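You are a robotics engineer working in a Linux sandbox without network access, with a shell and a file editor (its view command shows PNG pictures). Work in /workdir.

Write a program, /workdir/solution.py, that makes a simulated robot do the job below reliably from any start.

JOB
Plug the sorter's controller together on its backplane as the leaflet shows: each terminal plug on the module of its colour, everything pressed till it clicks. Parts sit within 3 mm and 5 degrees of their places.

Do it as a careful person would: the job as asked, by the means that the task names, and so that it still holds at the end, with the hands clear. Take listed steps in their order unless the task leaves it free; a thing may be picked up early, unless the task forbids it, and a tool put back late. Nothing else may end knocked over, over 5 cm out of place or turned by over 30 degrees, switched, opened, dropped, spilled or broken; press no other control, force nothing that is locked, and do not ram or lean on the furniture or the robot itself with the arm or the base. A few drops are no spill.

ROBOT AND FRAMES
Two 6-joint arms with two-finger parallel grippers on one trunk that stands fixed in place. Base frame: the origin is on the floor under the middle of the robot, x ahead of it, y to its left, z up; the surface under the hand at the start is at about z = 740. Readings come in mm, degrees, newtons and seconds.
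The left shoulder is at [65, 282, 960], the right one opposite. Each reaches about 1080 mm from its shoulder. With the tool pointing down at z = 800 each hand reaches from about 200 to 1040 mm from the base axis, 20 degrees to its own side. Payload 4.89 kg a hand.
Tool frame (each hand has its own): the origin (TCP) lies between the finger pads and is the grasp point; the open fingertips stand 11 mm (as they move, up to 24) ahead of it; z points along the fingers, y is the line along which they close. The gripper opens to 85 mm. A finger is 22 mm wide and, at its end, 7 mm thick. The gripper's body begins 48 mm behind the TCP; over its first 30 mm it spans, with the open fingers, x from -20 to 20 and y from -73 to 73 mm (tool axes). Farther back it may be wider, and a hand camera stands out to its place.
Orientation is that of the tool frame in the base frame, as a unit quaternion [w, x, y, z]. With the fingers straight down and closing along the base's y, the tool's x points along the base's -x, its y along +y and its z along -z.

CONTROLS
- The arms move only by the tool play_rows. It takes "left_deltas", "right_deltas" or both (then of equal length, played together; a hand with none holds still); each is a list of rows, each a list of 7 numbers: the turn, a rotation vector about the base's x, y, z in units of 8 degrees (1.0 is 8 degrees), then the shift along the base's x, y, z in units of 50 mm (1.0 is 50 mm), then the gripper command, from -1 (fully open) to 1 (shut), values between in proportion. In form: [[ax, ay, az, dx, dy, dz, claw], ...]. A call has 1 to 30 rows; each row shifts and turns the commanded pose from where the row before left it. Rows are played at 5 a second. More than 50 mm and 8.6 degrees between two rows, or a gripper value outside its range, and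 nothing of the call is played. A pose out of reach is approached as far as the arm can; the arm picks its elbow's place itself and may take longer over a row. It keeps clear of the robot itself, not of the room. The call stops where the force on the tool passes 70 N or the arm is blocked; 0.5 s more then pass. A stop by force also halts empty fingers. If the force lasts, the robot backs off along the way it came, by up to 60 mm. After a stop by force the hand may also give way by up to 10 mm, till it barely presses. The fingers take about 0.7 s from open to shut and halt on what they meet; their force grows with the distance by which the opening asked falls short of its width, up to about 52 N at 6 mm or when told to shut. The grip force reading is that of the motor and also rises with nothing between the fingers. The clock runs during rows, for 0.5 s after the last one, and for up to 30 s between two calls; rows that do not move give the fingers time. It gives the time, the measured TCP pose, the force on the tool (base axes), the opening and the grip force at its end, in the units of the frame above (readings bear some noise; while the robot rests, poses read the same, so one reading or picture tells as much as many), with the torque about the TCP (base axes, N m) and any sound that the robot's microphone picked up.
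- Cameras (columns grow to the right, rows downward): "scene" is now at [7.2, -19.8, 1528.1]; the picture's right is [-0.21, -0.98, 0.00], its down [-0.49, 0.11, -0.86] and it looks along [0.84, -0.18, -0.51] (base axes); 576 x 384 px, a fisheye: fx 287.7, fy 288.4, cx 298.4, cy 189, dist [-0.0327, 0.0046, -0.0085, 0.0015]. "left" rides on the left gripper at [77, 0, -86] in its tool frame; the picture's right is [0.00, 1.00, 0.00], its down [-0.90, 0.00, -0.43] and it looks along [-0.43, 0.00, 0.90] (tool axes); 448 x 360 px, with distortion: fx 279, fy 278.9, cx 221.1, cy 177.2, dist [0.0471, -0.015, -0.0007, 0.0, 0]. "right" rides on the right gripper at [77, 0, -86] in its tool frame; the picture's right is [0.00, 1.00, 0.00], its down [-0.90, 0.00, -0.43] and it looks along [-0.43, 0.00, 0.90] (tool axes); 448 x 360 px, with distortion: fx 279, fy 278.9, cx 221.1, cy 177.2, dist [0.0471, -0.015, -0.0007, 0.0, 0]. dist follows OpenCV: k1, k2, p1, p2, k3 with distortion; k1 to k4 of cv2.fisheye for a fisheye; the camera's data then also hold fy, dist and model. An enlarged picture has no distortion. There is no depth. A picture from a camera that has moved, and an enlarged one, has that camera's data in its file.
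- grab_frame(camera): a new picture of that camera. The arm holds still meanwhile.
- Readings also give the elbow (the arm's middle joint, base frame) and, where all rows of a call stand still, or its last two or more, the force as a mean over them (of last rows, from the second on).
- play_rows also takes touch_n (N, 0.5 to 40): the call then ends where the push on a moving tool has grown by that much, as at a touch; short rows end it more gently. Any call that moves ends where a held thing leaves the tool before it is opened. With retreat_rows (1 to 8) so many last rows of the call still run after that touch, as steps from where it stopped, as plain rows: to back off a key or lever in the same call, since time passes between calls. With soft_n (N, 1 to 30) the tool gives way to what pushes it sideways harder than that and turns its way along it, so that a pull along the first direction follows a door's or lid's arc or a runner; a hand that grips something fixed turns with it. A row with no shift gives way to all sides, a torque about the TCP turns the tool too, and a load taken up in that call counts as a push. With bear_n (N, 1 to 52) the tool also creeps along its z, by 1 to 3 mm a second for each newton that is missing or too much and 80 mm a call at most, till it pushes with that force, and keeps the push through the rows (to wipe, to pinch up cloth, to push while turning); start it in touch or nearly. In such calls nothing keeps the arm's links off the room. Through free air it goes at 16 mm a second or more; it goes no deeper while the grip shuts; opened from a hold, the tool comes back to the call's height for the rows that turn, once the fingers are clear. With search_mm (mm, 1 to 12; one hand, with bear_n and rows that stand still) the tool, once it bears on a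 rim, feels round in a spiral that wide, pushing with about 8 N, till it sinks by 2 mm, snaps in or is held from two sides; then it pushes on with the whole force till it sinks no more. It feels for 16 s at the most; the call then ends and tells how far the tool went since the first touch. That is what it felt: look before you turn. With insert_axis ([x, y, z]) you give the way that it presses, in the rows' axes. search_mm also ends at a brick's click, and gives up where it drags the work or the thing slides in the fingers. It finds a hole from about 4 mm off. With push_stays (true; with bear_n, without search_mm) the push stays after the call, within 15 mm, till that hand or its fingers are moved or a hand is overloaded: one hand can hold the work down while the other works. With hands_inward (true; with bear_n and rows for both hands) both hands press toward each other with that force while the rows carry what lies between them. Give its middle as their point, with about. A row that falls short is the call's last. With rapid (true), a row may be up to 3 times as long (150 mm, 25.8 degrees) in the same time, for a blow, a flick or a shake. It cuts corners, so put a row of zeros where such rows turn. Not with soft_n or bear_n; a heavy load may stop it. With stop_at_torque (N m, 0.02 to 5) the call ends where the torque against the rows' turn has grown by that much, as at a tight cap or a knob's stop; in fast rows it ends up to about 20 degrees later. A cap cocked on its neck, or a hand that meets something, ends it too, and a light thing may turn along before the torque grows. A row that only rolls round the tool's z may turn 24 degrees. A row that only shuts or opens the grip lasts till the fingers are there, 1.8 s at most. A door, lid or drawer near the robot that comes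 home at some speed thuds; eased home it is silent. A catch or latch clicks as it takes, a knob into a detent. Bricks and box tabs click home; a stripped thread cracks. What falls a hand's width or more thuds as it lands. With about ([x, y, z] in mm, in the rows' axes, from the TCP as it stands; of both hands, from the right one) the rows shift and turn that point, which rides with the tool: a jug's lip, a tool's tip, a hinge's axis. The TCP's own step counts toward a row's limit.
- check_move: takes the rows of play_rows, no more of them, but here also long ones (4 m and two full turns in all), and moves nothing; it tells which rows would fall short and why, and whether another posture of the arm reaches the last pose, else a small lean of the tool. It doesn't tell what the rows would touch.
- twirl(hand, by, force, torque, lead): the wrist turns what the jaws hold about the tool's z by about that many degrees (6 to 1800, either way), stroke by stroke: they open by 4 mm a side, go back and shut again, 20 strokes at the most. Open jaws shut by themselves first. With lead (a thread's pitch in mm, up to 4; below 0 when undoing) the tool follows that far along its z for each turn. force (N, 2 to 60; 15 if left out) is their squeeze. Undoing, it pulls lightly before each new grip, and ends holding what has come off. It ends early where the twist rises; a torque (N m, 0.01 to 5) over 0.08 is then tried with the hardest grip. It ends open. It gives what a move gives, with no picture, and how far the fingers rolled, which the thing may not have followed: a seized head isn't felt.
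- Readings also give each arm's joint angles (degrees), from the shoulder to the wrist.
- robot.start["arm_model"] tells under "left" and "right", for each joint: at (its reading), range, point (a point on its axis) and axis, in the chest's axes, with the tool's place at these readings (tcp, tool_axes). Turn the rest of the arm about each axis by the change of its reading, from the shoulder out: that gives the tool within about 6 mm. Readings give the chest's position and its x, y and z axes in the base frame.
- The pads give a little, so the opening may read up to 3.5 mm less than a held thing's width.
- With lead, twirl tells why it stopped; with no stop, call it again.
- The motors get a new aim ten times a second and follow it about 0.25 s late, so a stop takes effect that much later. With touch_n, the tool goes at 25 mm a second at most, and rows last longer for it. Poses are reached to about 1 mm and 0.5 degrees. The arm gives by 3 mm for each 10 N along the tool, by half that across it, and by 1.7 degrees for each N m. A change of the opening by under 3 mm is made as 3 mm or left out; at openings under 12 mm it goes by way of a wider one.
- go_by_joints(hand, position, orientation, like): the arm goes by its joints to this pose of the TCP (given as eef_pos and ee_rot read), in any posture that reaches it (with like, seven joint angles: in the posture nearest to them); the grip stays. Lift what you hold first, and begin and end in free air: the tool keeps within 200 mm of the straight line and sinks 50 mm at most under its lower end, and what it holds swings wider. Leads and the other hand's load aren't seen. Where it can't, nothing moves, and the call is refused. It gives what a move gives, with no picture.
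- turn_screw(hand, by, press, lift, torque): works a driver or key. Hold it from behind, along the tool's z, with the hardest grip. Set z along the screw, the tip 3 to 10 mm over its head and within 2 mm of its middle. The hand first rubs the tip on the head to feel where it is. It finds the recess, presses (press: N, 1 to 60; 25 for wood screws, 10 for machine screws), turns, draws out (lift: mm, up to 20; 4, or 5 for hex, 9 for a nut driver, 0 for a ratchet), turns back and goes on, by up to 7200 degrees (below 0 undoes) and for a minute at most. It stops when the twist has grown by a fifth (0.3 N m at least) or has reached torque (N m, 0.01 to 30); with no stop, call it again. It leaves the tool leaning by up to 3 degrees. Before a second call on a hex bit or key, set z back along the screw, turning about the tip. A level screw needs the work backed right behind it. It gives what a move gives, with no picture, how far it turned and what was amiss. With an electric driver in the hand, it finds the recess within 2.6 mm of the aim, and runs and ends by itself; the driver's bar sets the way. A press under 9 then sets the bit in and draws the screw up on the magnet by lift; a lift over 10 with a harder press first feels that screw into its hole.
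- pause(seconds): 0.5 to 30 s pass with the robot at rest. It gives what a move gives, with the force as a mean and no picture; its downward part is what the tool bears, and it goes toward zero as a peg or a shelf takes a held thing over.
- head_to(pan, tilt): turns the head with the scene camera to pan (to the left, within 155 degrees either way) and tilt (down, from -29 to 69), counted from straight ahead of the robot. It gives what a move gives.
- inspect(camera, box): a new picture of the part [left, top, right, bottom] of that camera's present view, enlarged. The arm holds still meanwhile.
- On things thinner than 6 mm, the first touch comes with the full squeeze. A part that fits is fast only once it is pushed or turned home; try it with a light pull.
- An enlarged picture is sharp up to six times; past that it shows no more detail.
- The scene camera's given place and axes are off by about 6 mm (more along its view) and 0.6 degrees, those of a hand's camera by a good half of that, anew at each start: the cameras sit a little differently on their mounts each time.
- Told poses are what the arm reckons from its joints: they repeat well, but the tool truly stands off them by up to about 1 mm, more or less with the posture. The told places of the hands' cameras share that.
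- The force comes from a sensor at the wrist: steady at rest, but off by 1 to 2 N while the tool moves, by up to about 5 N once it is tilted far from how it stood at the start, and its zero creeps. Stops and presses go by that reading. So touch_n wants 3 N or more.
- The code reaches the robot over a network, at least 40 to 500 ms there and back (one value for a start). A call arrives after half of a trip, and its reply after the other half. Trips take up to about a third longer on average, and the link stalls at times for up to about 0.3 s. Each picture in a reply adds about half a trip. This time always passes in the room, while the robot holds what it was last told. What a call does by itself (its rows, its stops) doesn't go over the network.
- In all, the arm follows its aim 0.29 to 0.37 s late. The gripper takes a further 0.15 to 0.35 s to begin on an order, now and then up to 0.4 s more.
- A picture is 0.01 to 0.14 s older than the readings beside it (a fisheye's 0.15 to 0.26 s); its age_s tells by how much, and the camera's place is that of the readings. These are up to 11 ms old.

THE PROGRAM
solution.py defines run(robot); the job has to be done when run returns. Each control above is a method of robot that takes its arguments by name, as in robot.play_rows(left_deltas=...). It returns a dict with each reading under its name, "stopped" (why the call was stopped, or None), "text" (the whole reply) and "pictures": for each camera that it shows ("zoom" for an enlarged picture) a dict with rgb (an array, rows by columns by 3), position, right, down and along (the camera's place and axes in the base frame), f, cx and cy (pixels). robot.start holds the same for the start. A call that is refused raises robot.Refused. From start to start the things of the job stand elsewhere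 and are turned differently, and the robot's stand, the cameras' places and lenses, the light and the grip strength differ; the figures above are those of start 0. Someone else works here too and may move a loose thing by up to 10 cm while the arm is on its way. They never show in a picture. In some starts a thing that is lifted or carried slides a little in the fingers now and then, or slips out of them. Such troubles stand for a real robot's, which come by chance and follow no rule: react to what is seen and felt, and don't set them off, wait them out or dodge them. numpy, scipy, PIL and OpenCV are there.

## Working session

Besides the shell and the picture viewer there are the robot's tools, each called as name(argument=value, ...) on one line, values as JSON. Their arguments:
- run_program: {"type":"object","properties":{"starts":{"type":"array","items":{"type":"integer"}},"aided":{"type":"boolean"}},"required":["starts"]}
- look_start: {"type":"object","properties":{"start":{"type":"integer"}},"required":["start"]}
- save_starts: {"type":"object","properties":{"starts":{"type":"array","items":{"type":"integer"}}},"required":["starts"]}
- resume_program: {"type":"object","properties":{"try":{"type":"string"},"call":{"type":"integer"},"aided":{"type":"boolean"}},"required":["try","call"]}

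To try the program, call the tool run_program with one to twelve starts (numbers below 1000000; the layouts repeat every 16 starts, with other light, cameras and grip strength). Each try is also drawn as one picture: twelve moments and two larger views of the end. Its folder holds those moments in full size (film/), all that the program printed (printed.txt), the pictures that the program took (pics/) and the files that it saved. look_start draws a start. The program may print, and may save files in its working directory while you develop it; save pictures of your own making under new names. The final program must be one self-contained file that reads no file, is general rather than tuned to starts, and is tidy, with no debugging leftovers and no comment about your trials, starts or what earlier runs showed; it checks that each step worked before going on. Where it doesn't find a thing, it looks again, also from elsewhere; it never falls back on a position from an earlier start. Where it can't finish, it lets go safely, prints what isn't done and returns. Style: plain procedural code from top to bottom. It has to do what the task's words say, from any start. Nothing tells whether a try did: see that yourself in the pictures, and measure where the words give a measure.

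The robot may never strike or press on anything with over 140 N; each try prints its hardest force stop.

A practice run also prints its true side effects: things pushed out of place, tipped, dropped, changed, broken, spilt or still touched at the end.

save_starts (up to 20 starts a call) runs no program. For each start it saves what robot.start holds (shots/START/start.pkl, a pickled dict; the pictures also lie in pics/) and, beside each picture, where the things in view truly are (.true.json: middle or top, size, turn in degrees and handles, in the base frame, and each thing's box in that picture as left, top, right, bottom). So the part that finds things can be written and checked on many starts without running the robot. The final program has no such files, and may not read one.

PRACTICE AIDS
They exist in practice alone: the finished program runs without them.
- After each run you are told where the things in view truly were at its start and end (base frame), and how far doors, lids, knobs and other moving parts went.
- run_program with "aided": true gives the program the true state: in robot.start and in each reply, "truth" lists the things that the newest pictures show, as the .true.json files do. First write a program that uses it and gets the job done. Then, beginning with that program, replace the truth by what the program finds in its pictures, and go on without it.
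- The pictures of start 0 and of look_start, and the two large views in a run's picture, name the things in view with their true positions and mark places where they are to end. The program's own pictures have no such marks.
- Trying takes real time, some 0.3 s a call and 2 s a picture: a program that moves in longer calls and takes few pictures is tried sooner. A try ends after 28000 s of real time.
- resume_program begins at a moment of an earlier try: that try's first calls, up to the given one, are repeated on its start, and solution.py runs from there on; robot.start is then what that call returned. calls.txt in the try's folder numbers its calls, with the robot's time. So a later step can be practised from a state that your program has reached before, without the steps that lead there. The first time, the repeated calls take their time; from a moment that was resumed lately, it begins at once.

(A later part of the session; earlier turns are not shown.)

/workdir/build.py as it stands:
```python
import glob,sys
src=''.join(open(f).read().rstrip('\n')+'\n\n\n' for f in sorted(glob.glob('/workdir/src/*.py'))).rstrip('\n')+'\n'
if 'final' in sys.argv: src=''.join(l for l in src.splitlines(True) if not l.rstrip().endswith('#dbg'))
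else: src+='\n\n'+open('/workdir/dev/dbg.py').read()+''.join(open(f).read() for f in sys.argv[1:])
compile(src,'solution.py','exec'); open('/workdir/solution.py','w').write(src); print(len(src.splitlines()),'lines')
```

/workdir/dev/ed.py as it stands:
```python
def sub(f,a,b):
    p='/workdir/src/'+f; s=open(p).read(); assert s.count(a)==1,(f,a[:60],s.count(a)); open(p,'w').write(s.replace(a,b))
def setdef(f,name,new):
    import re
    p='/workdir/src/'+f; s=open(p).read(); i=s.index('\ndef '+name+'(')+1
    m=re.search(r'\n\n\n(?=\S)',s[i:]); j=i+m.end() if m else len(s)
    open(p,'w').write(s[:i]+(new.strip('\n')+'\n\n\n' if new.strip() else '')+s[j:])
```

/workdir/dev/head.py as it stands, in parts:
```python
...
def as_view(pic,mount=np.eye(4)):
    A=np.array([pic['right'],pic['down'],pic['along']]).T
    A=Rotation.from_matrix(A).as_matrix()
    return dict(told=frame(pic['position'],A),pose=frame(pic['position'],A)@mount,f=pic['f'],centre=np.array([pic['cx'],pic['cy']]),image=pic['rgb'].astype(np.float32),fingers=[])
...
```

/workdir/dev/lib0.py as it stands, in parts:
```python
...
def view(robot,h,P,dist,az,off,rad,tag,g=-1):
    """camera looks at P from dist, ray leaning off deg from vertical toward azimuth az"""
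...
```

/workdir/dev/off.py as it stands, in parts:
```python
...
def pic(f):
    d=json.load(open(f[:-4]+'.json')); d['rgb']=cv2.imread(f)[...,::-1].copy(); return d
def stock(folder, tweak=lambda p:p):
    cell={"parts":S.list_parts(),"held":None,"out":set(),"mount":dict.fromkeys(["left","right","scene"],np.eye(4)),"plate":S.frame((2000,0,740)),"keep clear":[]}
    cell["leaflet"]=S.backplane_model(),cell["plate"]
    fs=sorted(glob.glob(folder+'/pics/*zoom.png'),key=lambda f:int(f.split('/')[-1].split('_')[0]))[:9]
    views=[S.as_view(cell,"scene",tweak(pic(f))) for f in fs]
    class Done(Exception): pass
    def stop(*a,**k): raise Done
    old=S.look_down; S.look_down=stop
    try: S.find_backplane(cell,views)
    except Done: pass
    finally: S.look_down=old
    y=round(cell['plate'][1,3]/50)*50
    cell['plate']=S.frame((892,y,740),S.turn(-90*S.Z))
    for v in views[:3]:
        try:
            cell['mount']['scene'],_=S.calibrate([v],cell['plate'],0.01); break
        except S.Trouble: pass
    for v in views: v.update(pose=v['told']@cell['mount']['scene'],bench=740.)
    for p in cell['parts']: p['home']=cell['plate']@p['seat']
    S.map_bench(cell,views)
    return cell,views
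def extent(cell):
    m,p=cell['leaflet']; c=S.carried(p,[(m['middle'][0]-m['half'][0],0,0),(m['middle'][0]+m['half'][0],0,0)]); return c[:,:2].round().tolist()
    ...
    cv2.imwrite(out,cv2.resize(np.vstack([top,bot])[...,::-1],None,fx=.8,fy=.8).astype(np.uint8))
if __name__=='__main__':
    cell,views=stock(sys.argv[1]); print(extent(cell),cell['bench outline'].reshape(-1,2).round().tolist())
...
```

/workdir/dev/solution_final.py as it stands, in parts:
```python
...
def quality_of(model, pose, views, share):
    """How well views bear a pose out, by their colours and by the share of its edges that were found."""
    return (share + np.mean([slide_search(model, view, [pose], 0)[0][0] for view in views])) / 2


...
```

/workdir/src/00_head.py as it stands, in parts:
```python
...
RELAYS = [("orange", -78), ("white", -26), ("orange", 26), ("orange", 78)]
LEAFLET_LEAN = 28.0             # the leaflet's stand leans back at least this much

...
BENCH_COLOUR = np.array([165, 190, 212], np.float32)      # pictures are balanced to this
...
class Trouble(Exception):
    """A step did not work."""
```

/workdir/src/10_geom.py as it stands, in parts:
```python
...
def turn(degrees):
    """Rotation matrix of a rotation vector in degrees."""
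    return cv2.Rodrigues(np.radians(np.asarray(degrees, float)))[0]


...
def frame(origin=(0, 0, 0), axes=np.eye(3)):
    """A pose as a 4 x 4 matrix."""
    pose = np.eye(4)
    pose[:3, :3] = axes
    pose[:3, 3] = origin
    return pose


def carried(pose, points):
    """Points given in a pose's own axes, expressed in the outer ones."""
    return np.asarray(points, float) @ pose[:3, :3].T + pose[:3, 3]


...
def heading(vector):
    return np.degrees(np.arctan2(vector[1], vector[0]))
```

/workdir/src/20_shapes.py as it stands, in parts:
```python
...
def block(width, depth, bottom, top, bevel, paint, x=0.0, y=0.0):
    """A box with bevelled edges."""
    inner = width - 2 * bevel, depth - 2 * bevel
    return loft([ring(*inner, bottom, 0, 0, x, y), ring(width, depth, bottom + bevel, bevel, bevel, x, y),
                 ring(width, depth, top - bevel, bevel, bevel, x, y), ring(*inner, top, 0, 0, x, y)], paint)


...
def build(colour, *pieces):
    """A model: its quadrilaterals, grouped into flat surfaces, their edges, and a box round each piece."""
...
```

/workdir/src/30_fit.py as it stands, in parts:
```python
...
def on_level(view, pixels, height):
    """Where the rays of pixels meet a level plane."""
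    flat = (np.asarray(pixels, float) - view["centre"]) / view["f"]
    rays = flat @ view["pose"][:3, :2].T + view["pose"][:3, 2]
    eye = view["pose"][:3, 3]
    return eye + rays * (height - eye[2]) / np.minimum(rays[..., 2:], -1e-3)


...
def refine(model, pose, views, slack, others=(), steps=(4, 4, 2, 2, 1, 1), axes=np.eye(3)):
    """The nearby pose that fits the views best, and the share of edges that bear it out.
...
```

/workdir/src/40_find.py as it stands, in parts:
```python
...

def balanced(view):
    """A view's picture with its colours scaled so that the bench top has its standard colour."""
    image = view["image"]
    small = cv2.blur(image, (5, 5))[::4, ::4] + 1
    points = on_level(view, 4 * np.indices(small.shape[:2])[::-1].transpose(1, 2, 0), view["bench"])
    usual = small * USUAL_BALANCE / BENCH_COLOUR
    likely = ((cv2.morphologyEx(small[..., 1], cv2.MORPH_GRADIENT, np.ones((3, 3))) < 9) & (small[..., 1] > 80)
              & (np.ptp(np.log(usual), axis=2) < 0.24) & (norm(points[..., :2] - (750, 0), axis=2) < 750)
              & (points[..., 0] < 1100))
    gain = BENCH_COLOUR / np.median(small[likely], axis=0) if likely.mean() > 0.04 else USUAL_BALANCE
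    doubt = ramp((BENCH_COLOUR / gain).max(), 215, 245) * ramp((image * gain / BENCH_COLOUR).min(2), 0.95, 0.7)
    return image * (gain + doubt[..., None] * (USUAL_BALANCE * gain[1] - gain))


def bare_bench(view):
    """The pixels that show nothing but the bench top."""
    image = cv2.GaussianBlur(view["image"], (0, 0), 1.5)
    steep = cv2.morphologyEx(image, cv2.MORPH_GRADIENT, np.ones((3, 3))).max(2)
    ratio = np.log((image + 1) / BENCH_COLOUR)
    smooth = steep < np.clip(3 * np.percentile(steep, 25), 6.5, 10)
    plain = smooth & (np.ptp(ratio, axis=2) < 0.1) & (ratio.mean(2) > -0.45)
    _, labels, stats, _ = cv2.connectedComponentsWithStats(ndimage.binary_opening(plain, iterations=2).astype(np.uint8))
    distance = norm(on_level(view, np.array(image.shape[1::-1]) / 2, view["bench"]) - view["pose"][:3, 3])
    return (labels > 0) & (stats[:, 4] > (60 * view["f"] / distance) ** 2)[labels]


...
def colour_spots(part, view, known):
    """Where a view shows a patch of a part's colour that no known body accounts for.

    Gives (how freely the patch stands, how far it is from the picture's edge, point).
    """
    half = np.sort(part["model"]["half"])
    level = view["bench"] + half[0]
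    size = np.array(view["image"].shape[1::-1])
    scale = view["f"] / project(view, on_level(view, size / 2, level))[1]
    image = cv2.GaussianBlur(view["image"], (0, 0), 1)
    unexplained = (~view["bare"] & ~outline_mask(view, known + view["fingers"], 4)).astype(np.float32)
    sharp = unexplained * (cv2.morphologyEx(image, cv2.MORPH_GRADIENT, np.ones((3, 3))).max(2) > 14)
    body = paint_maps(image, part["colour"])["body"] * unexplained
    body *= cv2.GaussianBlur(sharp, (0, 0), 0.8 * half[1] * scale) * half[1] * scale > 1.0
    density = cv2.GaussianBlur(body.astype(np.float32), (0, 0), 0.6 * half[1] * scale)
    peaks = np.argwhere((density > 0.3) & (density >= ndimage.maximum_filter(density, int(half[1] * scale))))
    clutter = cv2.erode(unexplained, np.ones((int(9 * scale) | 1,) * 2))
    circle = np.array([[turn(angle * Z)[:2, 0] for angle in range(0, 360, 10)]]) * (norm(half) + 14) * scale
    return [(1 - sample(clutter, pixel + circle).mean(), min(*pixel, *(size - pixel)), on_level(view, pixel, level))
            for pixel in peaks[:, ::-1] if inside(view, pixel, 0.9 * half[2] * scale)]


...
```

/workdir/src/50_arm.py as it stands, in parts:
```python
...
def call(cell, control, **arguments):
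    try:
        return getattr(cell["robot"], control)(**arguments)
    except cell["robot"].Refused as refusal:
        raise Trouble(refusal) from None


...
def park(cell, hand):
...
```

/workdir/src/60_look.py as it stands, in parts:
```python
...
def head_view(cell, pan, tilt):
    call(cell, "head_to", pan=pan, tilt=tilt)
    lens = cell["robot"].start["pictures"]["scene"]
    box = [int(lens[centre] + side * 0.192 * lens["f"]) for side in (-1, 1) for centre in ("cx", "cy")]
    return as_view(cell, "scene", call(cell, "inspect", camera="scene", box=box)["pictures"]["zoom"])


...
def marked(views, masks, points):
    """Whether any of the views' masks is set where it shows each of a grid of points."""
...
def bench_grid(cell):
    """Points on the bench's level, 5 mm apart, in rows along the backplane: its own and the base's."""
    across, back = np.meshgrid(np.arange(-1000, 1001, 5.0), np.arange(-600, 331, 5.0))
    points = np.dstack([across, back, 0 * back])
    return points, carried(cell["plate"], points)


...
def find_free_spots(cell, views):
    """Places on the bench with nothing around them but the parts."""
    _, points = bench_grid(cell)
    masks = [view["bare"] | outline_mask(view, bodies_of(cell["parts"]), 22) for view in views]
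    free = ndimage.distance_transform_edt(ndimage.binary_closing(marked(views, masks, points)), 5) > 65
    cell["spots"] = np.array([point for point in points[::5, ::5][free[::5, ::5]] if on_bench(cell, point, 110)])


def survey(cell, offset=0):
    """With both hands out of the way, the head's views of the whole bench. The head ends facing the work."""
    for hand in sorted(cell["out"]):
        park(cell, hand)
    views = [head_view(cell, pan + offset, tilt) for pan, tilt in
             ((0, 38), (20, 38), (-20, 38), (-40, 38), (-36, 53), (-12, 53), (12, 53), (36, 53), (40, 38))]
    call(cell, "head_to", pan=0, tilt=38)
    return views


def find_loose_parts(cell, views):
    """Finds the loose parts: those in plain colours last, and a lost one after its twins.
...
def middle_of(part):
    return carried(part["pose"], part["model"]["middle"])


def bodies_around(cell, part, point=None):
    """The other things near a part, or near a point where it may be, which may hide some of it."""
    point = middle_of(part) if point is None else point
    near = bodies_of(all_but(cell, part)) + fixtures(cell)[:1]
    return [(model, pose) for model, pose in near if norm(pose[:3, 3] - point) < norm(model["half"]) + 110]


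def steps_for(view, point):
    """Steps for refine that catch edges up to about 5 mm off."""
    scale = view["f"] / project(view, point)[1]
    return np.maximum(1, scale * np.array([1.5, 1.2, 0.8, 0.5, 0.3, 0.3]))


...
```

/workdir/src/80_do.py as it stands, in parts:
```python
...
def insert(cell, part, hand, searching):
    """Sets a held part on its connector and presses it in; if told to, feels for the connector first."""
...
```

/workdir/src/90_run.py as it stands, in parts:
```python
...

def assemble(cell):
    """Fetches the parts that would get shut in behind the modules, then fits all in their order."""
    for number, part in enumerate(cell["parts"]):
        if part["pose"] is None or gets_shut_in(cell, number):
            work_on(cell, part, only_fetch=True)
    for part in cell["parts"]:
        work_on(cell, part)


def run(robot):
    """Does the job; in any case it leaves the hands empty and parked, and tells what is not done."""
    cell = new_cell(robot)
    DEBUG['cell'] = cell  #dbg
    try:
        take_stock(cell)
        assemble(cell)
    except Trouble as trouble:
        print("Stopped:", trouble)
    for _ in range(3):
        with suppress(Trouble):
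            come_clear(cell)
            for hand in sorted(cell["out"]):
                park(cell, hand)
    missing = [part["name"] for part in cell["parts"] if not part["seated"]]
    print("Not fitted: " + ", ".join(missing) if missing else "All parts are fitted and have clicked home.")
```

View /tmp/v.png

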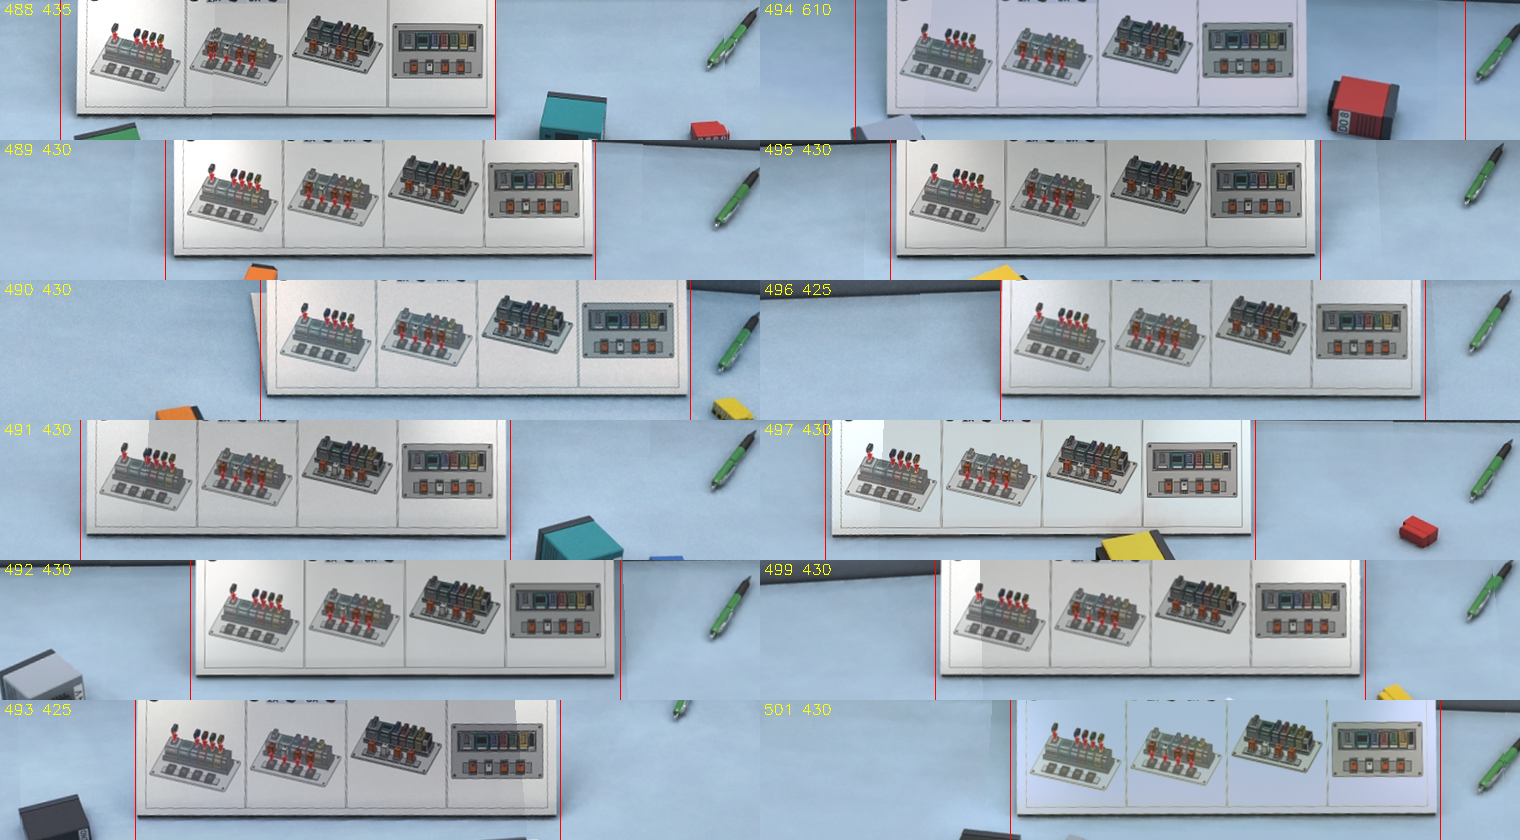

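```bash
cd /workdir && cp -r src dev/src_019 && cat > /tmp/t.py <<'EOF'
exec(open('/workdir/dev/ed.py').read())
sub("00_head.py","LEAFLET_LEAN = 28.0 ","LEAFLET_WIDTH = 420             # an A3 sheet\nLEAFLET_LEAN = 28.0 ")
setdef("60_look.py","map_bench",'''
def find_leaflet(views, foot):
    """The leaflet's stand, slid along the line of its foot to where its lower edge and its print show."""
    across, up = np.meshgrid(np.arange(-400, 400, 2.0), np.arange(-12, 100, 2.0))
    sharp = marked(views, [steepness(view["image"], 1.5) > 12 for view in views],
                   carried(foot, np.dstack([across, 0 * up, up])))
    signs = np.mean([(sharp & band).any(0) for band in (up < 12, up > 60)], axis=0)
    fit = ndimage.gaussian_filter1d(ndimage.uniform_filter1d(signs, LEAFLET_WIDTH // 2, mode="constant"), 2)
    return build("any", block(LEAFLET_WIDTH + 10, 80, 0, 320, 0, "body", across[0, fit.argmax()], 40)), foot


def map_bench(cell, views):
    """Finds the bench's outline and the leaflet, which hides the bench behind the backplane."""
    local, points = bench_grid(cell)
    labels, _ = ndimage.label(marked(views, [view["bare"] for view in views], points))
    bare = labels == 1 + np.bincount(labels.ravel(), minlength=2)[1:].argmax()
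    if not bare.any():
        raise Trouble("the bench is not in sight")
    cell["bench outline"] = cv2.convexHull(points[bare][:, :2].astype(np.float32))
    across, foot = local[0, :, 0], np.where(bare, local[..., 1], 60).max(0)
    middle = abs(across) < 110
    line = least_squares(lambda line: np.polyval(line, across[middle]) - foot[middle],
                         [0, np.median(foot[middle])], loss="cauchy", f_scale=4).x
    pose = frame((0, line[1] + 8, 0), turn(heading((1, line[0])) * Z) @ turn(-LEAFLET_LEAN * X))
    cell["leaflet"] = find_leaflet(views, cell["plate"] @ pose)
''')
sub("40_find.py",'''def balanced(view):''','''def contrast_map(image, blur):
    """How sharply the colour changes at each pixel."""
    return cv2.morphologyEx(cv2.GaussianBlur(image, (0, 0), blur), cv2.MORPH_GRADIENT, np.ones((3, 3))).max(2)


def balanced(view):''')
sub("60_look.py",'steepness(view["image"], 1.5)','contrast_map(view["image"], 1.5)')
sub("40_find.py",'''    image = cv2.GaussianBlur(view["image"], (0, 0), 1.5)
    steep = cv2.morphologyEx(image, cv2.MORPH_GRADIENT, np.ones((3, 3))).max(2)
    ratio = np.log((image + 1) / BENCH_COLOUR)
''','''    steep = contrast_map(view["image"], 1.5)
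    ratio = np.log((cv2.GaussianBlur(view["image"], (0, 0), 1.5) + 1) / BENCH_COLOUR)
''')
sub("40_find.py",'(cv2.morphologyEx(image, cv2.MORPH_GRADIENT, np.ones((3, 3))).max(2) > 14)','(contrast_map(view["image"], 1) > 14)')
EOF
python3 /tmp/t.py && python3 build.py final && cat > /tmp/u.py <<'EOF'
import sys; sys.path.insert(0,'/workdir/dev')
from off import *
import pickle
for f in sorted(glob.glob('/tmp/[45]??.pkl')):
    cell,views=pickle.load(open(f,'rb')); old=extent(cell); S.map_bench(cell,views)
    raw=pic(sorted(glob.glob('dev/heads/019_start%s/pics/*png'%f[5:8]))[2])
    v={**views[2],'image':raw['rgb'].astype(np.float32)}; b=cv2.GaussianBlur(S.balanced(v),(0,0),3)
    print(f[5:8],[o[1] for o in old],[o[1] for o in extent(cell)],'raw',np.median(raw['rgb'][400:],axis=(0,1)),[np.log(b[y,x]/S.BENCH_COLOUR).round(2).tolist().__repr__()[:0]+str(np.log(b[y,x]/S.BENCH_COLOUR).astype(float).round(2)) for x,y in((100,120),(100,160),(110,200))])
EOF
python3 /tmp/u.py; python3 dev/off.py dev/keep/019_start494 | head -6
```

```text
1752 lines
488 [420.0, -15.0] [411.0, -19.0] raw [196. 213. 217.] ['[-0.27 -0.27 -0.26]', '[-0.62 -0.4  -0.68]', '[-0.09 -0.08 -0.07]']
489 [214.0, -214.0] [212.0, -216.0] raw [166. 177. 176.] ['[-0.42 -0.39 -0.39]', '[-0.31 -0.29 -0.29]', '[-0.22 -0.2  -0.2 ]']
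490 [19.0, -407.0] [14.0, -412.0] raw [168. 211. 237.] ['[-0.9  -1.03 -1.05]', '[ 0.08 -0.04 -0.13]', '[ 0.08 -0.03 -0.11]']
491 [299.0, -129.0] [296.0, -132.0] raw [183. 205. 218.] ['[-0.33 -0.32 -0.29]', '[-0.17 -0.17 -0.15]', '[-0.12 -0.11 -0.1 ]']
492 [190.0, -240.0] [191.0, -239.0] raw [192. 211. 219.] ['[-0.47 -0.45 -0.44]', '[-0.42 -0.41 -0.4 ]', '[-0.38 -0.37 -0.37]']
493 [143.0, -279.0] [143.0, -284.0] raw [187. 206. 227.] ['[-0.24 -0.38 -0.46]', '[ 0.09 -0.04 -0.13]', '[-0.46 -0.58 -0.65]']
494 [334.0, -274.0] [308.0, -120.0] raw [234. 255. 255.] ['[-0.32 -0.24 -0.17]', '[-0.23 -0.13 -0.07]', '[-0.15 -0.06 -0.03]']
495 [250.0, -180.0] [249.0, -181.0] raw [166. 182. 196.] ['[-0.59 -0.56 -0.54]', '[-0.44 -0.41 -0.39]', '[-0.24 -0.22 -0.22]']
496 [190.0, -234.0] [195.0, -234.0] raw [218. 235. 243.] ['[-0.26 -0.23 -0.23]', '[-0.21 -0.18 -0.18]', '[-0.18 -0.15 -0.14]']
497 [315.0, -115.0] [315.0, -115.0] raw [210. 224. 229.] ['[-0.18 -0.19 -0.19]', '[-0.12 -0.13 -0.13]', '[-0.08 -0.09 -0.09]']
499 [304.0, -124.0] [302.0, -126.0] raw [194. 212. 207.] ['[-0.35 -0.34 -0.34]', '[-0.69 -0.59 -0.73]', '[-0.14 -0.13 -0.13]']
501 [230.0, -199.0] [229.0, -200.0] raw [246. 255. 255.] ['[-0.24 -0.22 -0.26]', '[-0.86 -0.49 -0.99]', '[-0.1  -0.04 -0.05]']Traceback (most recent call last):
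  File "/workdir/dev/off.py", line 38, in <module>
    cell,views=stock(sys.argv[1]); print(extent(cell),cell['bench outline'].reshape(-1,2).round().tolist())
               ~~~~~^^^^^^^^^^^^^
  File "/workdir/dev/off.py", line 10, in stock
    views=[S.as_view(cell,"scene",tweak(pic(f))) for f in fs]
           ~~~~~~~~~^^^^^^^^^^^^^^^^^^^^^^^^^^^^
  File "/workdir/solution.py", line 962, in as_view
    view["bare"] = bare_bench(view)
                   ~~~~~~~~~~^^^^^^
  File "/workdir/solution.py", line 448, in bare_bench
    distance = norm(on_level(view, np.array(image.shape[1::-1]) / 2, view["bench"]) - view["pose"][:3, 3])
                                            ^^^^^
NameError: name 'image' is not defined. Did you mean: 'ndimage'?
```

```bash
cd /workdir && cat > /tmp/t.py <<'EOF'
exec(open('/workdir/dev/ed.py').read())
sub("40_find.py",'norm(on_level(view, np.array(image.shape[1::-1]) / 2','norm(on_level(view, np.array(steep.shape[::-1]) / 2')
EOF
python3 /tmp/t.py && python3 build.py final && python3 dev/off.py dev/keep/019_start494 | head -6; cat > dev/sweep.py <<'EOF'
import sys; sys.path.insert(0,'/workdir/dev')
from off import *
from multiprocessing import Pool
def truth(n):
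    t=json.load(open('/workdir/shots/%d/pics/000_scene.true.json'%(n%16)))['things']
    return [(k['name'],np.array(k['centre'])) for k in t if k['name'].split()[-1] in('module','plug','relay')]
def one(job):
    d,seed=job; n=int(d.split('start')[-1]); rng=np.random.default_rng(n*100+seed)
    raw=np.median(pic(sorted(glob.glob(d+'/pics/*zoom.png'))[2])['rgb'][400:],axis=(0,1))
    if seed and raw.max()>250: return None
    g=np.ones(3) if seed==0 else rng.uniform(235,300)/raw[1]*np.exp(rng.normal(0,.03,3))
    def tweak(p): p['rgb']=np.clip(p['rgb']*g,0,255).round(); return p
    try:
        cell,views=stock(d,tweak); S.find_loose_parts(cell,views); S.find_free_spots(cell,views)
    except S.Trouble as e: return f'{n} {(raw*g).round()} TROUBLE {e}'
    bad=[]
    for name,c in truth(n):
        w=name.split(); e=[np.linalg.norm(S.middle_of(p)-c) for p in cell['parts'] if p['pose'] is not None and p['name']==w[0]+' '+w[-1]]
        if not e or min(e)>12: bad.append((w[0]+' '+w[-1],c[:2].tolist(),round(min(e)) if e else None))
    return f"{n} {(raw*g).round()} leaf {extent(cell)} spots {len(cell['spots'])} area {cv2.contourArea(cell['bench outline'])/1e6:.2f} {bad or ''}"
if __name__=='__main__':
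    for r in Pool(2).imap(one,[(d,s) for d in sorted(glob.glob('/workdir/dev/heads/*')) for s in map(int,sys.argv[1:])]):
        if r: print(r.replace('.0,',',').replace('.0]',']'),flush=True)
EOF
time OMP_NUM_THREADS=1 OPENBLAS_NUM_THREADS=1 python3 dev/sweep.py 0 1 2 3
```

```text
1752 lines
[[1032.0, 308.0], [1070.0, -120.0]] [[1222.0, 740.0], [722.0, 750.0], [532.0, 665.0], [477.0, 640.0], [472.0, 635.0], [457.0, 615.0], [457.0, -630.0], [467.0, -640.0], [1222.0, -640.0]]
grey module [941. 274. 765.]
teal module [660.   7. 763.]
blue module [ 803. -195.  755.]
red module [1075. -169.  755.]
green module [645. 280. 755.]
488 [196. 213. 217.] leaf [[1060, 411], [1060, -19]] spots 605 area 1.03 
488 [255. 291. 297.] leaf [[1061, 413], [1060, -17]] spots 643 area 1.07 
488 [263. 276. 289.] leaf [[1060, 411], [1060, -19]] spots 640 area 1.07 
488 [228. 264. 247.] leaf [[1060, 411], [1060, -19]] spots 598 area 1.03 
489 [166. 177. 176.] leaf [[1040, 212], [1081, -216]] spots 643 area 1.05 
489 [253. 274. 270.] leaf [[1036, 212], [1083, -216]] spots 645 area 1.05 
489 [271. 277. 273.] leaf [[1037, 212], [1083, -216]] spots 672 area 1.11 
489 [255. 281. 272.] leaf [[1037, 212], [1082, -216]] spots 646 area 1.05 
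490 [168. 211. 237.] leaf [[1040, 14], [1103, -412]] spots 634 area 1.04 
490 [214. 243. 298.] leaf [[1037, 22], [1103, -403]] spots 588 area 1.00 
490 [224. 296. 317.] leaf [[1039, 14], [1103, -412]] spots 483 area 1.00 [('grey module', [737, 386], None), ('orange relay', [770, 236], 75)]
490 [209. 268. 302.] leaf [[1038, 16], [1101, -410]] spots 586 area 1.00 
491 [183. 205. 218.] leaf [[1001, 296], [1043, -132]] spots 621 area 1.05 
491 [245. 281. 276.] leaf [[1001, 294], [1043, -134]] spots 595 area 1.05 [('white relay', [695, -45], None)]
491 [256. 283. 273.] leaf [[1002, 294], [1042, -134]] spots 595 area 1.05 [('white relay', [695, -45], None)]
491 [223. 254. 269.] leaf [[1001, 296], [1042, -132]] spots 618 area 1.05 
492 [192. 211. 219.] leaf [[1091, 191], [1081, -239]] spots 638 area 1.05 
492 [226. 243. 241.] leaf [[1087, 187], [1083, -243]] spots 637 area 1.05 
492 [207. 235. 234.] leaf [[1089, 191], [1082, -239]] spots 637 area 1.05 
492 [245. 268. 277.] leaf [[1085, 189], [1085, -241]] spots 713 area 1.09 
493 [187. 206. 227.] leaf [[1036, 143], [985, -284]] spots 672 area 1.07 
493 [283. 302. 329.] leaf [[1230, 117], [1230, -313]] spots 672 area 1.17 [('grey plug', [871, -587], 377), ('white relay', [859, 67], None)]
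493 [244. 273. 295.] leaf [[1035, 141], [986, -286]] spots 573 area 1.07 [('grey module', [875, 196], None), ('grey plug', [871, -587], 211), ('white relay', [859, 67], None)]
493 [228. 269. 284.] leaf [[1036, 139], [985, -288]] spots 618 area 1.07 [('grey plug', [871, -587], 210), ('white relay', [859, 67], None)]
494 [234. 255. 255.] leaf [[1032, 308], [1070, -120]] spots 594 area 1.04 
495 [166. 182. 196.] leaf [[1085, 249], [1062, -181]] spots 645 area 1.05 
495 [284. 304. 332.] leaf [[1084, 249], [1066, -181]] spots 802 area 1.27 [('white relay', [986, 50], None)]
495 [256. 282. 298.] leaf [[1085, 249], [1062, -181]] spots 678 area 1.08 [('grey plug', [663, -42], 688), ('white relay', [986, 50], None)]
495 [233. 240. 267.] leaf [[1085, 249], [1062, -181]] spots 644 area 1.05 
496 [218. 235. 243.] leaf [[1101, 195], [1072, -234]] spots 637 area 1.05 
496 [245. 271. 282.] leaf [[1100, 195], [1072, -234]] spots 663 area 1.08 
496 [223. 240. 260.] leaf [[1101, 195], [1072, -234]] spots 661 area 1.07 
496 [232. 279. 258.] leaf [[1090, 193], [1076, -237]] spots 603 area 1.05 
497 [210. 224. 229.] leaf [[1070, 315], [1076, -115]] spots 638 area 1.05 
497 [221. 242. 248.] leaf [[1069, 315], [1076, -115]] spots 637 area 1.05 
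497 [255. 288. 284.] leaf [[1069, 315], [1079, -115]] spots 643 area 1.05 
497 [262. 293. 301.] leaf [[1068, 313], [1081, -117]] spots 652 area 1.05 
Still running in the background as job /tmp/bash_jobs.1000/f1e900e200bb (pid 2175).
```

save_starts(starts=[600,601,602,603,604,605,606,607,608,609,610,611,612,613,614,615,616,617,618,619])

```text
shots/600: start.pkl, pics/000_scene.true.json, pics/000_right.true.json, pics/000_left.true.json
shots/601: start.pkl, pics/000_scene.true.json, pics/000_right.true.json, pics/000_left.true.json
shots/602: start.pkl, pics/000_scene.true.json, pics/000_right.true.json, pics/000_left.true.json
shots/603: start.pkl, pics/000_scene.true.json, pics/000_right.true.json, pics/000_left.true.json
shots/604: start.pkl, pics/000_scene.true.json, pics/000_right.true.json, pics/000_left.true.json
shots/605: start.pkl, pics/000_scene.true.json, pics/000_right.true.json, pics/000_left.true.json
shots/606: start.pkl, pics/000_scene.true.json, pics/000_right.true.json, pics/000_left.true.json
shots/607: start.pkl, pics/000_scene.true.json, pics/000_right.true.json, pics/000_left.true.json
shots/608: start.pkl, pics/000_scene.true.json, pics/000_right.true.json, pics/000_left.true.json
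shots/609: start.pkl, pics/000_scene.true.json, pics/000_right.true.json, pics/000_left.true.json
shots/610: start.pkl, pics/000_scene.true.json, pics/000_right.true.json, pics/000_left.true.json
shots/611: start.pkl, pics/000_scene.true.json, pics/000_right.true.json, pics/000_left.true.json
shots/612: start.pkl, pics/000_scene.true.json, pics/000_right.true.json, pics/000_left.true.json
shots/613: start.pkl, pics/000_scene.true.json, pics/000_right.true.json, pics/000_left.true.json
shots/614: start.pkl, pics/000_scene.true.json, pics/000_right.true.json, pics/000_left.true.json
shots/615: start.pkl, pics/000_scene.true.json, pics/000_right.true.json, pics/000_left.true.json
shots/616: start.pkl, pics/000_scene.true.json, pics/000_right.true.json, pics/000_left.true.json
shots/617: start.pkl, pics/000_scene.true.json, pics/000_right.true.json, pics/000_left.true.json
shots/618: start.pkl, pics/000_scene.true.json, pics/000_right.true.json, pics/000_left.true.json
shots/619: start.pkl, pics/000_scene.true.json, pics/000_right.true.json, pics/000_left.true.json
```

save_starts(starts=[620,621,622,623,624,625,626,627,628,629,630,631,632,633,634,635,636,637,638,639])

```text
shots/620: start.pkl, pics/000_scene.true.json, pics/000_right.true.json, pics/000_left.true.json
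shots/621: start.pkl, pics/000_scene.true.json, pics/000_right.true.json, pics/000_left.true.json
shots/622: start.pkl, pics/000_scene.true.json, pics/000_right.true.json, pics/000_left.true.json
shots/623: start.pkl, pics/000_scene.true.json, pics/000_right.true.json, pics/000_left.true.json
shots/624: start.pkl, pics/000_scene.true.json, pics/000_right.true.json, pics/000_left.true.json
shots/625: start.pkl, pics/000_scene.true.json, pics/000_right.true.json, pics/000_left.true.json
shots/626: start.pkl, pics/000_scene.true.json, pics/000_right.true.json, pics/000_left.true.json
shots/627: start.pkl, pics/000_scene.true.json, pics/000_right.true.json, pics/000_left.true.json
shots/628: start.pkl, pics/000_scene.true.json, pics/000_right.true.json, pics/000_left.true.json
shots/629: start.pkl, pics/000_scene.true.json, pics/000_right.true.json, pics/000_left.true.json
shots/630: start.pkl, pics/000_scene.true.json, pics/000_right.true.json, pics/000_left.true.json
shots/631: start.pkl, pics/000_scene.true.json, pics/000_right.true.json, pics/000_left.true.json
shots/632: start.pkl, pics/000_scene.true.json, pics/000_right.true.json, pics/000_left.true.json
shots/633: start.pkl, pics/000_scene.true.json, pics/000_right.true.json, pics/000_left.true.json
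shots/634: start.pkl, pics/000_scene.true.json, pics/000_right.true.json, pics/000_left.true.json
shots/635: start.pkl, pics/000_scene.true.json, pics/000_right.true.json, pics/000_left.true.json
shots/636: start.pkl, pics/000_scene.true.json, pics/000_right.true.json, pics/000_left.true.json
shots/637: start.pkl, pics/000_scene.true.json, pics/000_right.true.json, pics/000_left.true.json
shots/638: start.pkl, pics/000_scene.true.json, pics/000_right.true.json, pics/000_left.true.json
shots/639: start.pkl, pics/000_scene.true.json, pics/000_right.true.json, pics/000_left.true.json
```

save_starts(starts=[640,641,642,643,644,645,646,647,648,649,650,651,652,653,654,655,656,657,658,659])

```text
shots/640: start.pkl, pics/000_scene.true.json, pics/000_right.true.json, pics/000_left.true.json
shots/641: start.pkl, pics/000_scene.true.json, pics/000_right.true.json, pics/000_left.true.json
shots/642: start.pkl, pics/000_scene.true.json, pics/000_right.true.json, pics/000_left.true.json
shots/643: start.pkl, pics/000_scene.true.json, pics/000_right.true.json, pics/000_left.true.json
shots/644: start.pkl, pics/000_scene.true.json, pics/000_right.true.json, pics/000_left.true.json
shots/645: start.pkl, pics/000_scene.true.json, pics/000_right.true.json, pics/000_left.true.json
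shots/646: start.pkl, pics/000_scene.true.json, pics/000_right.true.json, pics/000_left.true.json
shots/647: start.pkl, pics/000_scene.true.json, pics/000_right.true.json, pics/000_left.true.json
shots/648: start.pkl, pics/000_scene.true.json, pics/000_right.true.json, pics/000_left.true.json
shots/649: start.pkl, pics/000_scene.true.json, pics/000_right.true.json, pics/000_left.true.json
shots/650: start.pkl, pics/000_scene.true.json, pics/000_right.true.json, pics/000_left.true.json
shots/651: start.pkl, pics/000_scene.true.json, pics/000_right.true.json, pics/000_left.true.json
shots/652: start.pkl, pics/000_scene.true.json, pics/000_right.true.json, pics/000_left.true.json
shots/653: start.pkl, pics/000_scene.true.json, pics/000_right.true.json, pics/000_left.true.json
shots/654: start.pkl, pics/000_scene.true.json, pics/000_right.true.json, pics/000_left.true.json
shots/655: start.pkl, pics/000_scene.true.json, pics/000_right.true.json, pics/000_left.true.json
shots/656: start.pkl, pics/000_scene.true.json, pics/000_right.true.json, pics/000_left.true.json
shots/657: start.pkl, pics/000_scene.true.json, pics/000_right.true.json, pics/000_left.true.json
shots/658: start.pkl, pics/000_scene.true.json, pics/000_right.true.json, pics/000_left.true.json
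shots/659: start.pkl, pics/000_scene.true.json, pics/000_right.true.json, pics/000_left.true.json
```

save_starts(starts=[660,661,662,663,664,665,666,667,668,669,670,671,672,673,674,675,676,677,678,679])

```text
shots/660: start.pkl, pics/000_scene.true.json, pics/000_right.true.json, pics/000_left.true.json
shots/661: start.pkl, pics/000_scene.true.json, pics/000_right.true.json, pics/000_left.true.json
shots/662: start.pkl, pics/000_scene.true.json, pics/000_right.true.json, pics/000_left.true.json
shots/663: start.pkl, pics/000_scene.true.json, pics/000_right.true.json, pics/000_left.true.json
shots/664: start.pkl, pics/000_scene.true.json, pics/000_right.true.json, pics/000_left.true.json
shots/665: start.pkl, pics/000_scene.true.json, pics/000_right.true.json, pics/000_left.true.json
shots/666: start.pkl, pics/000_scene.true.json, pics/000_right.true.json, pics/000_left.true.json
shots/667: start.pkl, pics/000_scene.true.json, pics/000_right.true.json, pics/000_left.true.json
shots/668: start.pkl, pics/000_scene.true.json, pics/000_right.true.json, pics/000_left.true.json
shots/669: start.pkl, pics/000_scene.true.json, pics/000_right.true.json, pics/000_left.true.json
shots/670: start.pkl, pics/000_scene.true.json, pics/000_right.true.json, pics/000_left.true.json
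shots/671: start.pkl, pics/000_scene.true.json, pics/000_right.true.json, pics/000_left.true.json
shots/672: start.pkl, pics/000_scene.true.json, pics/000_right.true.json, pics/000_left.true.json
shots/673: start.pkl, pics/000_scene.true.json, pics/000_right.true.json, pics/000_left.true.json
shots/674: start.pkl, pics/000_scene.true.json, pics/000_right.true.json, pics/000_left.true.json
shots/675: start.pkl, pics/000_scene.true.json, pics/000_right.true.json, pics/000_left.true.json
shots/676: start.pkl, pics/000_scene.true.json, pics/000_right.true.json, pics/000_left.true.json
shots/677: start.pkl, pics/000_scene.true.json, pics/000_right.true.json, pics/000_left.true.json
shots/678: start.pkl, pics/000_scene.true.json, pics/000_right.true.json, pics/000_left.true.json
shots/679: start.pkl, pics/000_scene.true.json, pics/000_right.true.json, pics/000_left.true.json
```

```bash
cd /workdir && tail -6 /tmp/bash_jobs.1000/f1e900e200bb/stdout; cat > dev/expo.py <<'EOF'
import glob,json,cv2,numpy as np
rows=[]
for d in glob.glob('/workdir/shots/*/pics')+glob.glob('/workdir/runs/019*/pics'):
    r=[]
    for cam in('scene','left','right'):
        im=cv2.imread(f'{d}/000_{cam}.png')
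        if im is None: break
        im=im[...,::-1]; j=json.load(open(f'{d}/000_{cam}.json'))
        x,y=np.meshgrid(np.arange(520,950,15.),np.arange(-500,500,15.)); P=np.dstack([x,y,0*x+740]).reshape(-1,3)-j['position']
        L=P@np.array([j['right'],j['down'],j['along']]).T; L=L[L[:,2]>50]; u=L[:,:2]/L[:,2:]
        if cam=='scene': n=np.linalg.norm(u,axis=1,keepdims=True); u=u*np.arctan(n)/n
        p=(u*j['f']+[j['cx'],j['cy']]).astype(int); k=(p>0).all(1)&(p<im.shape[1::-1]).all(1)
        r.append(np.percentile(im[p[k,1],p[k,0]],65,axis=0).astype(int).tolist())
    else: rows.append((d.split('/')[-2],*r))
print(len(rows))
for c in (1,2,3):
    rows.sort(key=lambda r:-sum(r[c])); print('cam',c)
    for r in rows[:9 if c==1 else 4]+rows[-3:]: print(*r)
EOF
python3 dev/expo.py
```

```text
497 [262. 293. 301.] leaf [[1068, 313], [1081, -117]] spots 652 area 1.05 
499 [194. 212. 207.] leaf [[1107, 302], [1058, -126]] spots 631 area 1.04 
499 [247. 273. 283.] leaf [[1106, 304], [1057, -124]] spots 633 area 1.04 
499 [230. 241. 252.] leaf [[1107, 304], [1058, -124]] spots 631 area 1.04 
499 [278. 271. 282.] leaf [[1106, 306], [1057, -122]] spots 656 area 1.09 
501 [246. 255. 255.] leaf [[1068, 229], [1102, -200]] spots 638 area 1.04 
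128
cam 1
019_start501 [245, 255, 255] [221, 233, 227] [183, 203, 198]
24 [242, 252, 253] [236, 253, 254] [225, 242, 251]
35 [233, 251, 254] [168, 186, 196] [207, 225, 235]
18 [238, 248, 252] [171, 179, 183] [206, 214, 215]
019_start494 [226, 255, 255] [210, 239, 253] [199, 220, 227]
674 [229, 249, 254] [192, 204, 204] [176, 195, 197]
16 [229, 249, 254] [227, 250, 255] [214, 237, 247]
670 [231, 247, 253] [221, 238, 247] [201, 211, 215]
623 [233, 248, 246] [219, 228, 222] [218, 236, 239]
4 [145, 154, 157] [161, 169, 174] [143, 148, 152]
666 [141, 155, 155] [164, 175, 174] [154, 166, 163]
25 [124, 138, 145] [139, 160, 177] [148, 167, 171]
cam 2
32 [189, 205, 214] [254, 255, 255] [177, 199, 211]
15 [211, 227, 232] [240, 253, 254] [226, 234, 237]
24 [242, 252, 253] [236, 253, 254] [225, 242, 251]
661 [201, 226, 255] [229, 255, 255] [200, 223, 239]
019_start490 [169, 212, 239] [127, 144, 156] [191, 228, 253]
648 [149, 160, 162] [137, 143, 142] [186, 197, 197]
5 [162, 178, 185] [124, 131, 132] [178, 197, 208]
cam 3
649 [194, 214, 222] [209, 224, 230] [254, 255, 255]
019_start488 [192, 208, 213] [225, 251, 254] [229, 254, 255]
637 [233, 240, 242] [220, 235, 249] [231, 246, 252]
675 [208, 227, 232] [225, 246, 245] [223, 247, 254]
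632 [140, 162, 176] [155, 172, 179] [134, 158, 166]
4 [145, 154, 157] [161, 169, 174] [143, 148, 152]
627 [172, 192, 213] [143, 161, 179] [127, 143, 159]
```

```bash
cd /workdir && cat > /tmp/u.py <<'EOF'
import sys; sys.path.insert(0,'/workdir/dev')
from off import *
for n in (499,501,495):
    d='runs/019_start%d'%n; cell,views=stock(d)
    fs=[f for f in sorted(glob.glob(d+'/pics/*zoom.png'),key=lambda f:int(f.split('/')[-1].split('_')[0])) if (lambda j:j['position'][2]>1450 and abs(j['along'][1])<.05)(json.load(open(f[:-4]+'.json')))]
    for f in fs[1:][-4:]:
        v=S.as_view(cell,'scene',pic(f))
        for p in cell['parts']: p['pose']=p['home']
        out=[]
        for p in cell['parts']:
            pose,share=S.refine(p['model'],p['pose'],[v],(3,3,.5,.1,.1,4),S.bodies_around(cell,p),S.steps_for(v,S.middle_of(p)))
            out.append('%.2f'%share)
        print(n,f[-13:-9],*out[:7],'|',*out[7:12],'|',*out[12:])
EOF
python3 /tmp/u.py
```

```text
499 /281 0.54 0.63 0.50 0.54 0.13 0.03 0.23 | 0.17 0.15 0.09 0.00 0.05 | 0.13 0.34 0.28 0.25
499 /520 0.55 0.66 0.48 0.51 0.50 0.47 0.64 | 0.75 0.17 0.14 0.11 0.03 | 0.11 0.32 0.17 0.23
499 /765 0.56 0.66 0.45 0.53 0.51 0.47 0.56 | 0.77 0.73 0.71 0.70 0.68 | 0.17 0.23 0.29 0.19
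499 /904 0.61 0.66 0.47 0.51 0.52 0.47 0.59 | 0.75 0.78 0.73 0.75 0.65 | 0.86 0.75 0.16 0.20
501 /431 0.54 0.61 0.46 0.50 0.51 0.50 0.66 | 0.77 0.18 0.12 0.12 0.05 | 0.15 0.28 0.25 0.23
495 /060 0.09 0.10 0.15 0.05 0.02 0.02 0.09 | 0.23 0.07 0.00 0.13 0.15 | 0.23 0.19 0.17 0.16
495 /169 0.16 0.02 0.03 0.02 0.01 0.02 0.09 | 0.02 0.01 0.00 0.14 0.12 | 0.21 0.19 0.16 0.20
495 /329 0.56 0.60 0.55 0.19 0.01 0.02 0.08 | 0.20 0.10 0.04 0.17 0.19 | 0.38 0.37 0.37 0.26
495 /407 0.56 0.62 0.42 0.49 0.21 0.00 0.09 | 0.19 0.09 0.10 0.09 0.02 | 0.31 0.41 0.34 0.22
```

```bash
cd /workdir && sed -i "s/out.append('%.2f'%share)/out.append('%.2f'%S.quality_of(p['model'],pose,[v],share))/" /tmp/u.py && python3 /tmp/u.py
```

```text
499 /281 0.54 0.67 0.61 0.66 0.25 0.13 0.37 | 0.30 0.28 0.26 0.09 0.11 | 0.20 0.32 0.28 0.29
499 /520 0.53 0.68 0.60 0.63 0.64 0.63 0.70 | 0.72 0.29 0.28 0.27 0.26 | 0.19 0.30 0.24 0.27
499 /765 0.54 0.68 0.55 0.61 0.62 0.59 0.67 | 0.73 0.69 0.68 0.68 0.69 | 0.22 0.27 0.30 0.25
499 /904 0.56 0.69 0.56 0.60 0.62 0.58 0.68 | 0.72 0.72 0.68 0.70 0.68 | 0.83 0.75 0.23 0.26
501 /431 0.55 0.67 0.60 0.64 0.65 0.63 0.72 | 0.73 0.30 0.28 0.27 0.27 | 0.21 0.29 0.28 0.27
495 /060 0.22 0.24 0.20 0.15 0.13 0.14 0.29 | 0.26 0.13 0.10 0.16 0.17 | 0.28 0.25 0.24 0.25
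495 /169 0.25 0.15 0.13 0.12 0.13 0.14 0.28 | 0.11 0.10 0.10 0.17 0.15 | 0.27 0.25 0.23 0.26
495 /329 0.63 0.66 0.61 0.28 0.13 0.14 0.28 | 0.33 0.28 0.11 0.18 0.19 | 0.34 0.33 0.34 0.29
495 /407 0.63 0.67 0.55 0.63 0.30 0.13 0.29 | 0.32 0.28 0.29 0.14 0.11 | 0.30 0.35 0.32 0.28
```

```bash
cd /workdir && cat > /tmp/t.py <<'EOF'
exec(open('/workdir/dev/ed.py').read())
setdef("60_look.py","survey",'''
def survey(cell, offset=0):
    """With both hands out of the way, the head's views of the whole bench."""
    for hand in sorted(cell["out"]):
        park(cell, hand)
    return [head_view(cell, pan + offset, tilt) for pan, tilt in
            ((0, 38), (20, 38), (-20, 38), (-40, 38), (-36, 53), (-12, 53), (12, 53), (36, 53), (40, 38))]
''')
sub("90_run.py",'''def run(robot):''','''def check_controller(cell):
    """With both hands out of the way, the head makes sure that every part is still on its place."""
    park_hands(cell)
    view = head_view(cell, heading(cell["plate"][:3, 3]), 40)
    for part in cell["parts"]:
        pose, share = refine(part["model"], part["home"], [view], (3, 3, 0.5, 0.1, 0.1, 4), bodies_around(cell, part),
                             steps_for(view, middle_of(part)))
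        part["seated"] = quality_of(part["model"], pose, [view], share) > 0.42


def run(robot):''')
sub("90_run.py",'''        assemble(cell)
''','''        assemble(cell)
        check_controller(cell)
''')
sub("90_run.py",'''            for hand in sorted(cell["out"]):
                park(cell, hand)
''','''            park_hands(cell)
''')
sub("60_look.py",'''    for hand in sorted(cell["out"]):
        park(cell, hand)
''','''    park_hands(cell)
''')
p='/workdir/src/50_arm.py'; s=open(p).read().rstrip('\n')
open(p,'w').write(s+'''


def park_hands(cell):
    for hand in sorted(cell["out"]):
        park(cell, hand)
''')
sub("60_look.py",'call(cell, "head_to", pan=pan, tilt=tilt)','call(cell, "head_to", pan=float(pan), tilt=tilt)')
EOF
python3 /tmp/t.py && python3 build.py final && diff dev/solution_final.py solution.py; awk 'length>120 {print FNR}' solution.py; python3 - <<'EOF'
import sys,builtins,dis,types
sys.path.insert(0,'/workdir'); import solution as S
def walk(c):
    for i in dis.get_instructions(c):
        if i.opname=='LOAD_GLOBAL' and not hasattr(S,i.argval) and not hasattr(builtins,i.argval): print('undefined',c.co_name,i.argval)
    for k in c.co_consts:
        if isinstance(k,types.CodeType): walk(k)
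walk(compile(open('/workdir/solution.py').read(),'s','exec')); print('names checked')
EOF
md5sum solution.py; rm -rf dev/keep
```

```text
1764 lines
27a28
> LEAFLET_WIDTH = 420             # an A3 sheet
420a422,426
> def contrast_map(image, blur):
>     """How sharply the colour changes at each pixel."""
>     return cv2.morphologyEx(cv2.GaussianBlur(image, (0, 0), blur), cv2.MORPH_GRADIENT, np.ones((3, 3))).max(2)
> 
> 
437,439c443,444
<     image = cv2.GaussianBlur(view["image"], (0, 0), 1.5)
<     steep = cv2.morphologyEx(image, cv2.MORPH_GRADIENT, np.ones((3, 3))).max(2)
<     ratio = np.log((image + 1) / BENCH_COLOUR)
---
>     steep = contrast_map(view["image"], 1.5)
>     ratio = np.log((cv2.GaussianBlur(view["image"], (0, 0), 1.5) + 1) / BENCH_COLOUR)
443c448
<     distance = norm(on_level(view, np.array(image.shape[1::-1]) / 2, view["bench"]) - view["pose"][:3, 3])
---
>     distance = norm(on_level(view, np.array(steep.shape[::-1]) / 2, view["bench"]) - view["pose"][:3, 3])
695c700
<     sharp = unexplained * (cv2.morphologyEx(image, cv2.MORPH_GRADIENT, np.ones((3, 3))).max(2) > 14)
---
>     sharp = unexplained * (contrast_map(view["image"], 1) > 14)
942a948,952
> def park_hands(cell):
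>     for hand in sorted(cell["out"]):
>         park(cell, hand)
> 
> 
963c973
<     call(cell, "head_to", pan=pan, tilt=tilt)
---
>     call(cell, "head_to", pan=float(pan), tilt=tilt)
1095a1106,1115
> def find_leaflet(views, foot):
>     """The leaflet's stand, slid along the line of its foot to where its lower edge and its print show."""
>     across, up = np.meshgrid(np.arange(-400, 400, 2.0), np.arange(-12, 100, 2.0))
>     sharp = marked(views, [contrast_map(view["image"], 1.5) > 12 for view in views],
>                    carried(foot, np.dstack([across, 0 * up, up])))
>     signs = np.mean([(sharp & band).any(0) for band in (up < 12, up > 60)], axis=0)
>     fit = ndimage.gaussian_filter1d(ndimage.uniform_filter1d(signs, LEAFLET_WIDTH // 2, mode="constant"), 2)
>     return build("any", block(LEAFLET_WIDTH + 10, 80, 0, 320, 0, "body", across[0, fit.argmax()], 40)), foot
> 
> 
1108,1109d1127
<     labels, _ = ndimage.label((foot < np.polyval(line, across) + 30) & (abs(across) < 330) | middle)
<     left, right = across[labels == labels[middle][0]][[0, -1]]
1111,1112c1129
<     stand = build("any", block(right - left, 80, 0, 320, 0, "body", (left + right) / 2, 40))
<     cell["leaflet"] = stand, cell["plate"] @ pose
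---
>     cell["leaflet"] = find_leaflet(views, cell["plate"] @ pose)
1125,1126c1142
<     for hand in sorted(cell["out"]):
<         park(cell, hand)
---
>     park_hands(cell)
1723a1740,1749
> def check_controller(cell):
>     """With both hands out of the way, the head makes sure that every part is still on its place."""
>     park_hands(cell)
>     view = head_view(cell, heading(cell["plate"][:3, 3]), 40)
>     for part in cell["parts"]:
>         pose, share = refine(part["model"], part["home"], [view], (3, 3, 0.5, 0.1, 0.1, 4), bodies_around(cell, part),
>                              steps_for(view, middle_of(part)))
>         part["seated"] = quality_of(part["model"], pose, [view], share) > 0.42
> 
> 
1729a1756
>         check_controller(cell)
1735,1736c1762
<             for hand in sorted(cell["out"]):
<                 park(cell, hand)
---
>             park_hands(cell)
names checked
320ef46e716205e03302fd1d0ec486aa  solution.py
```

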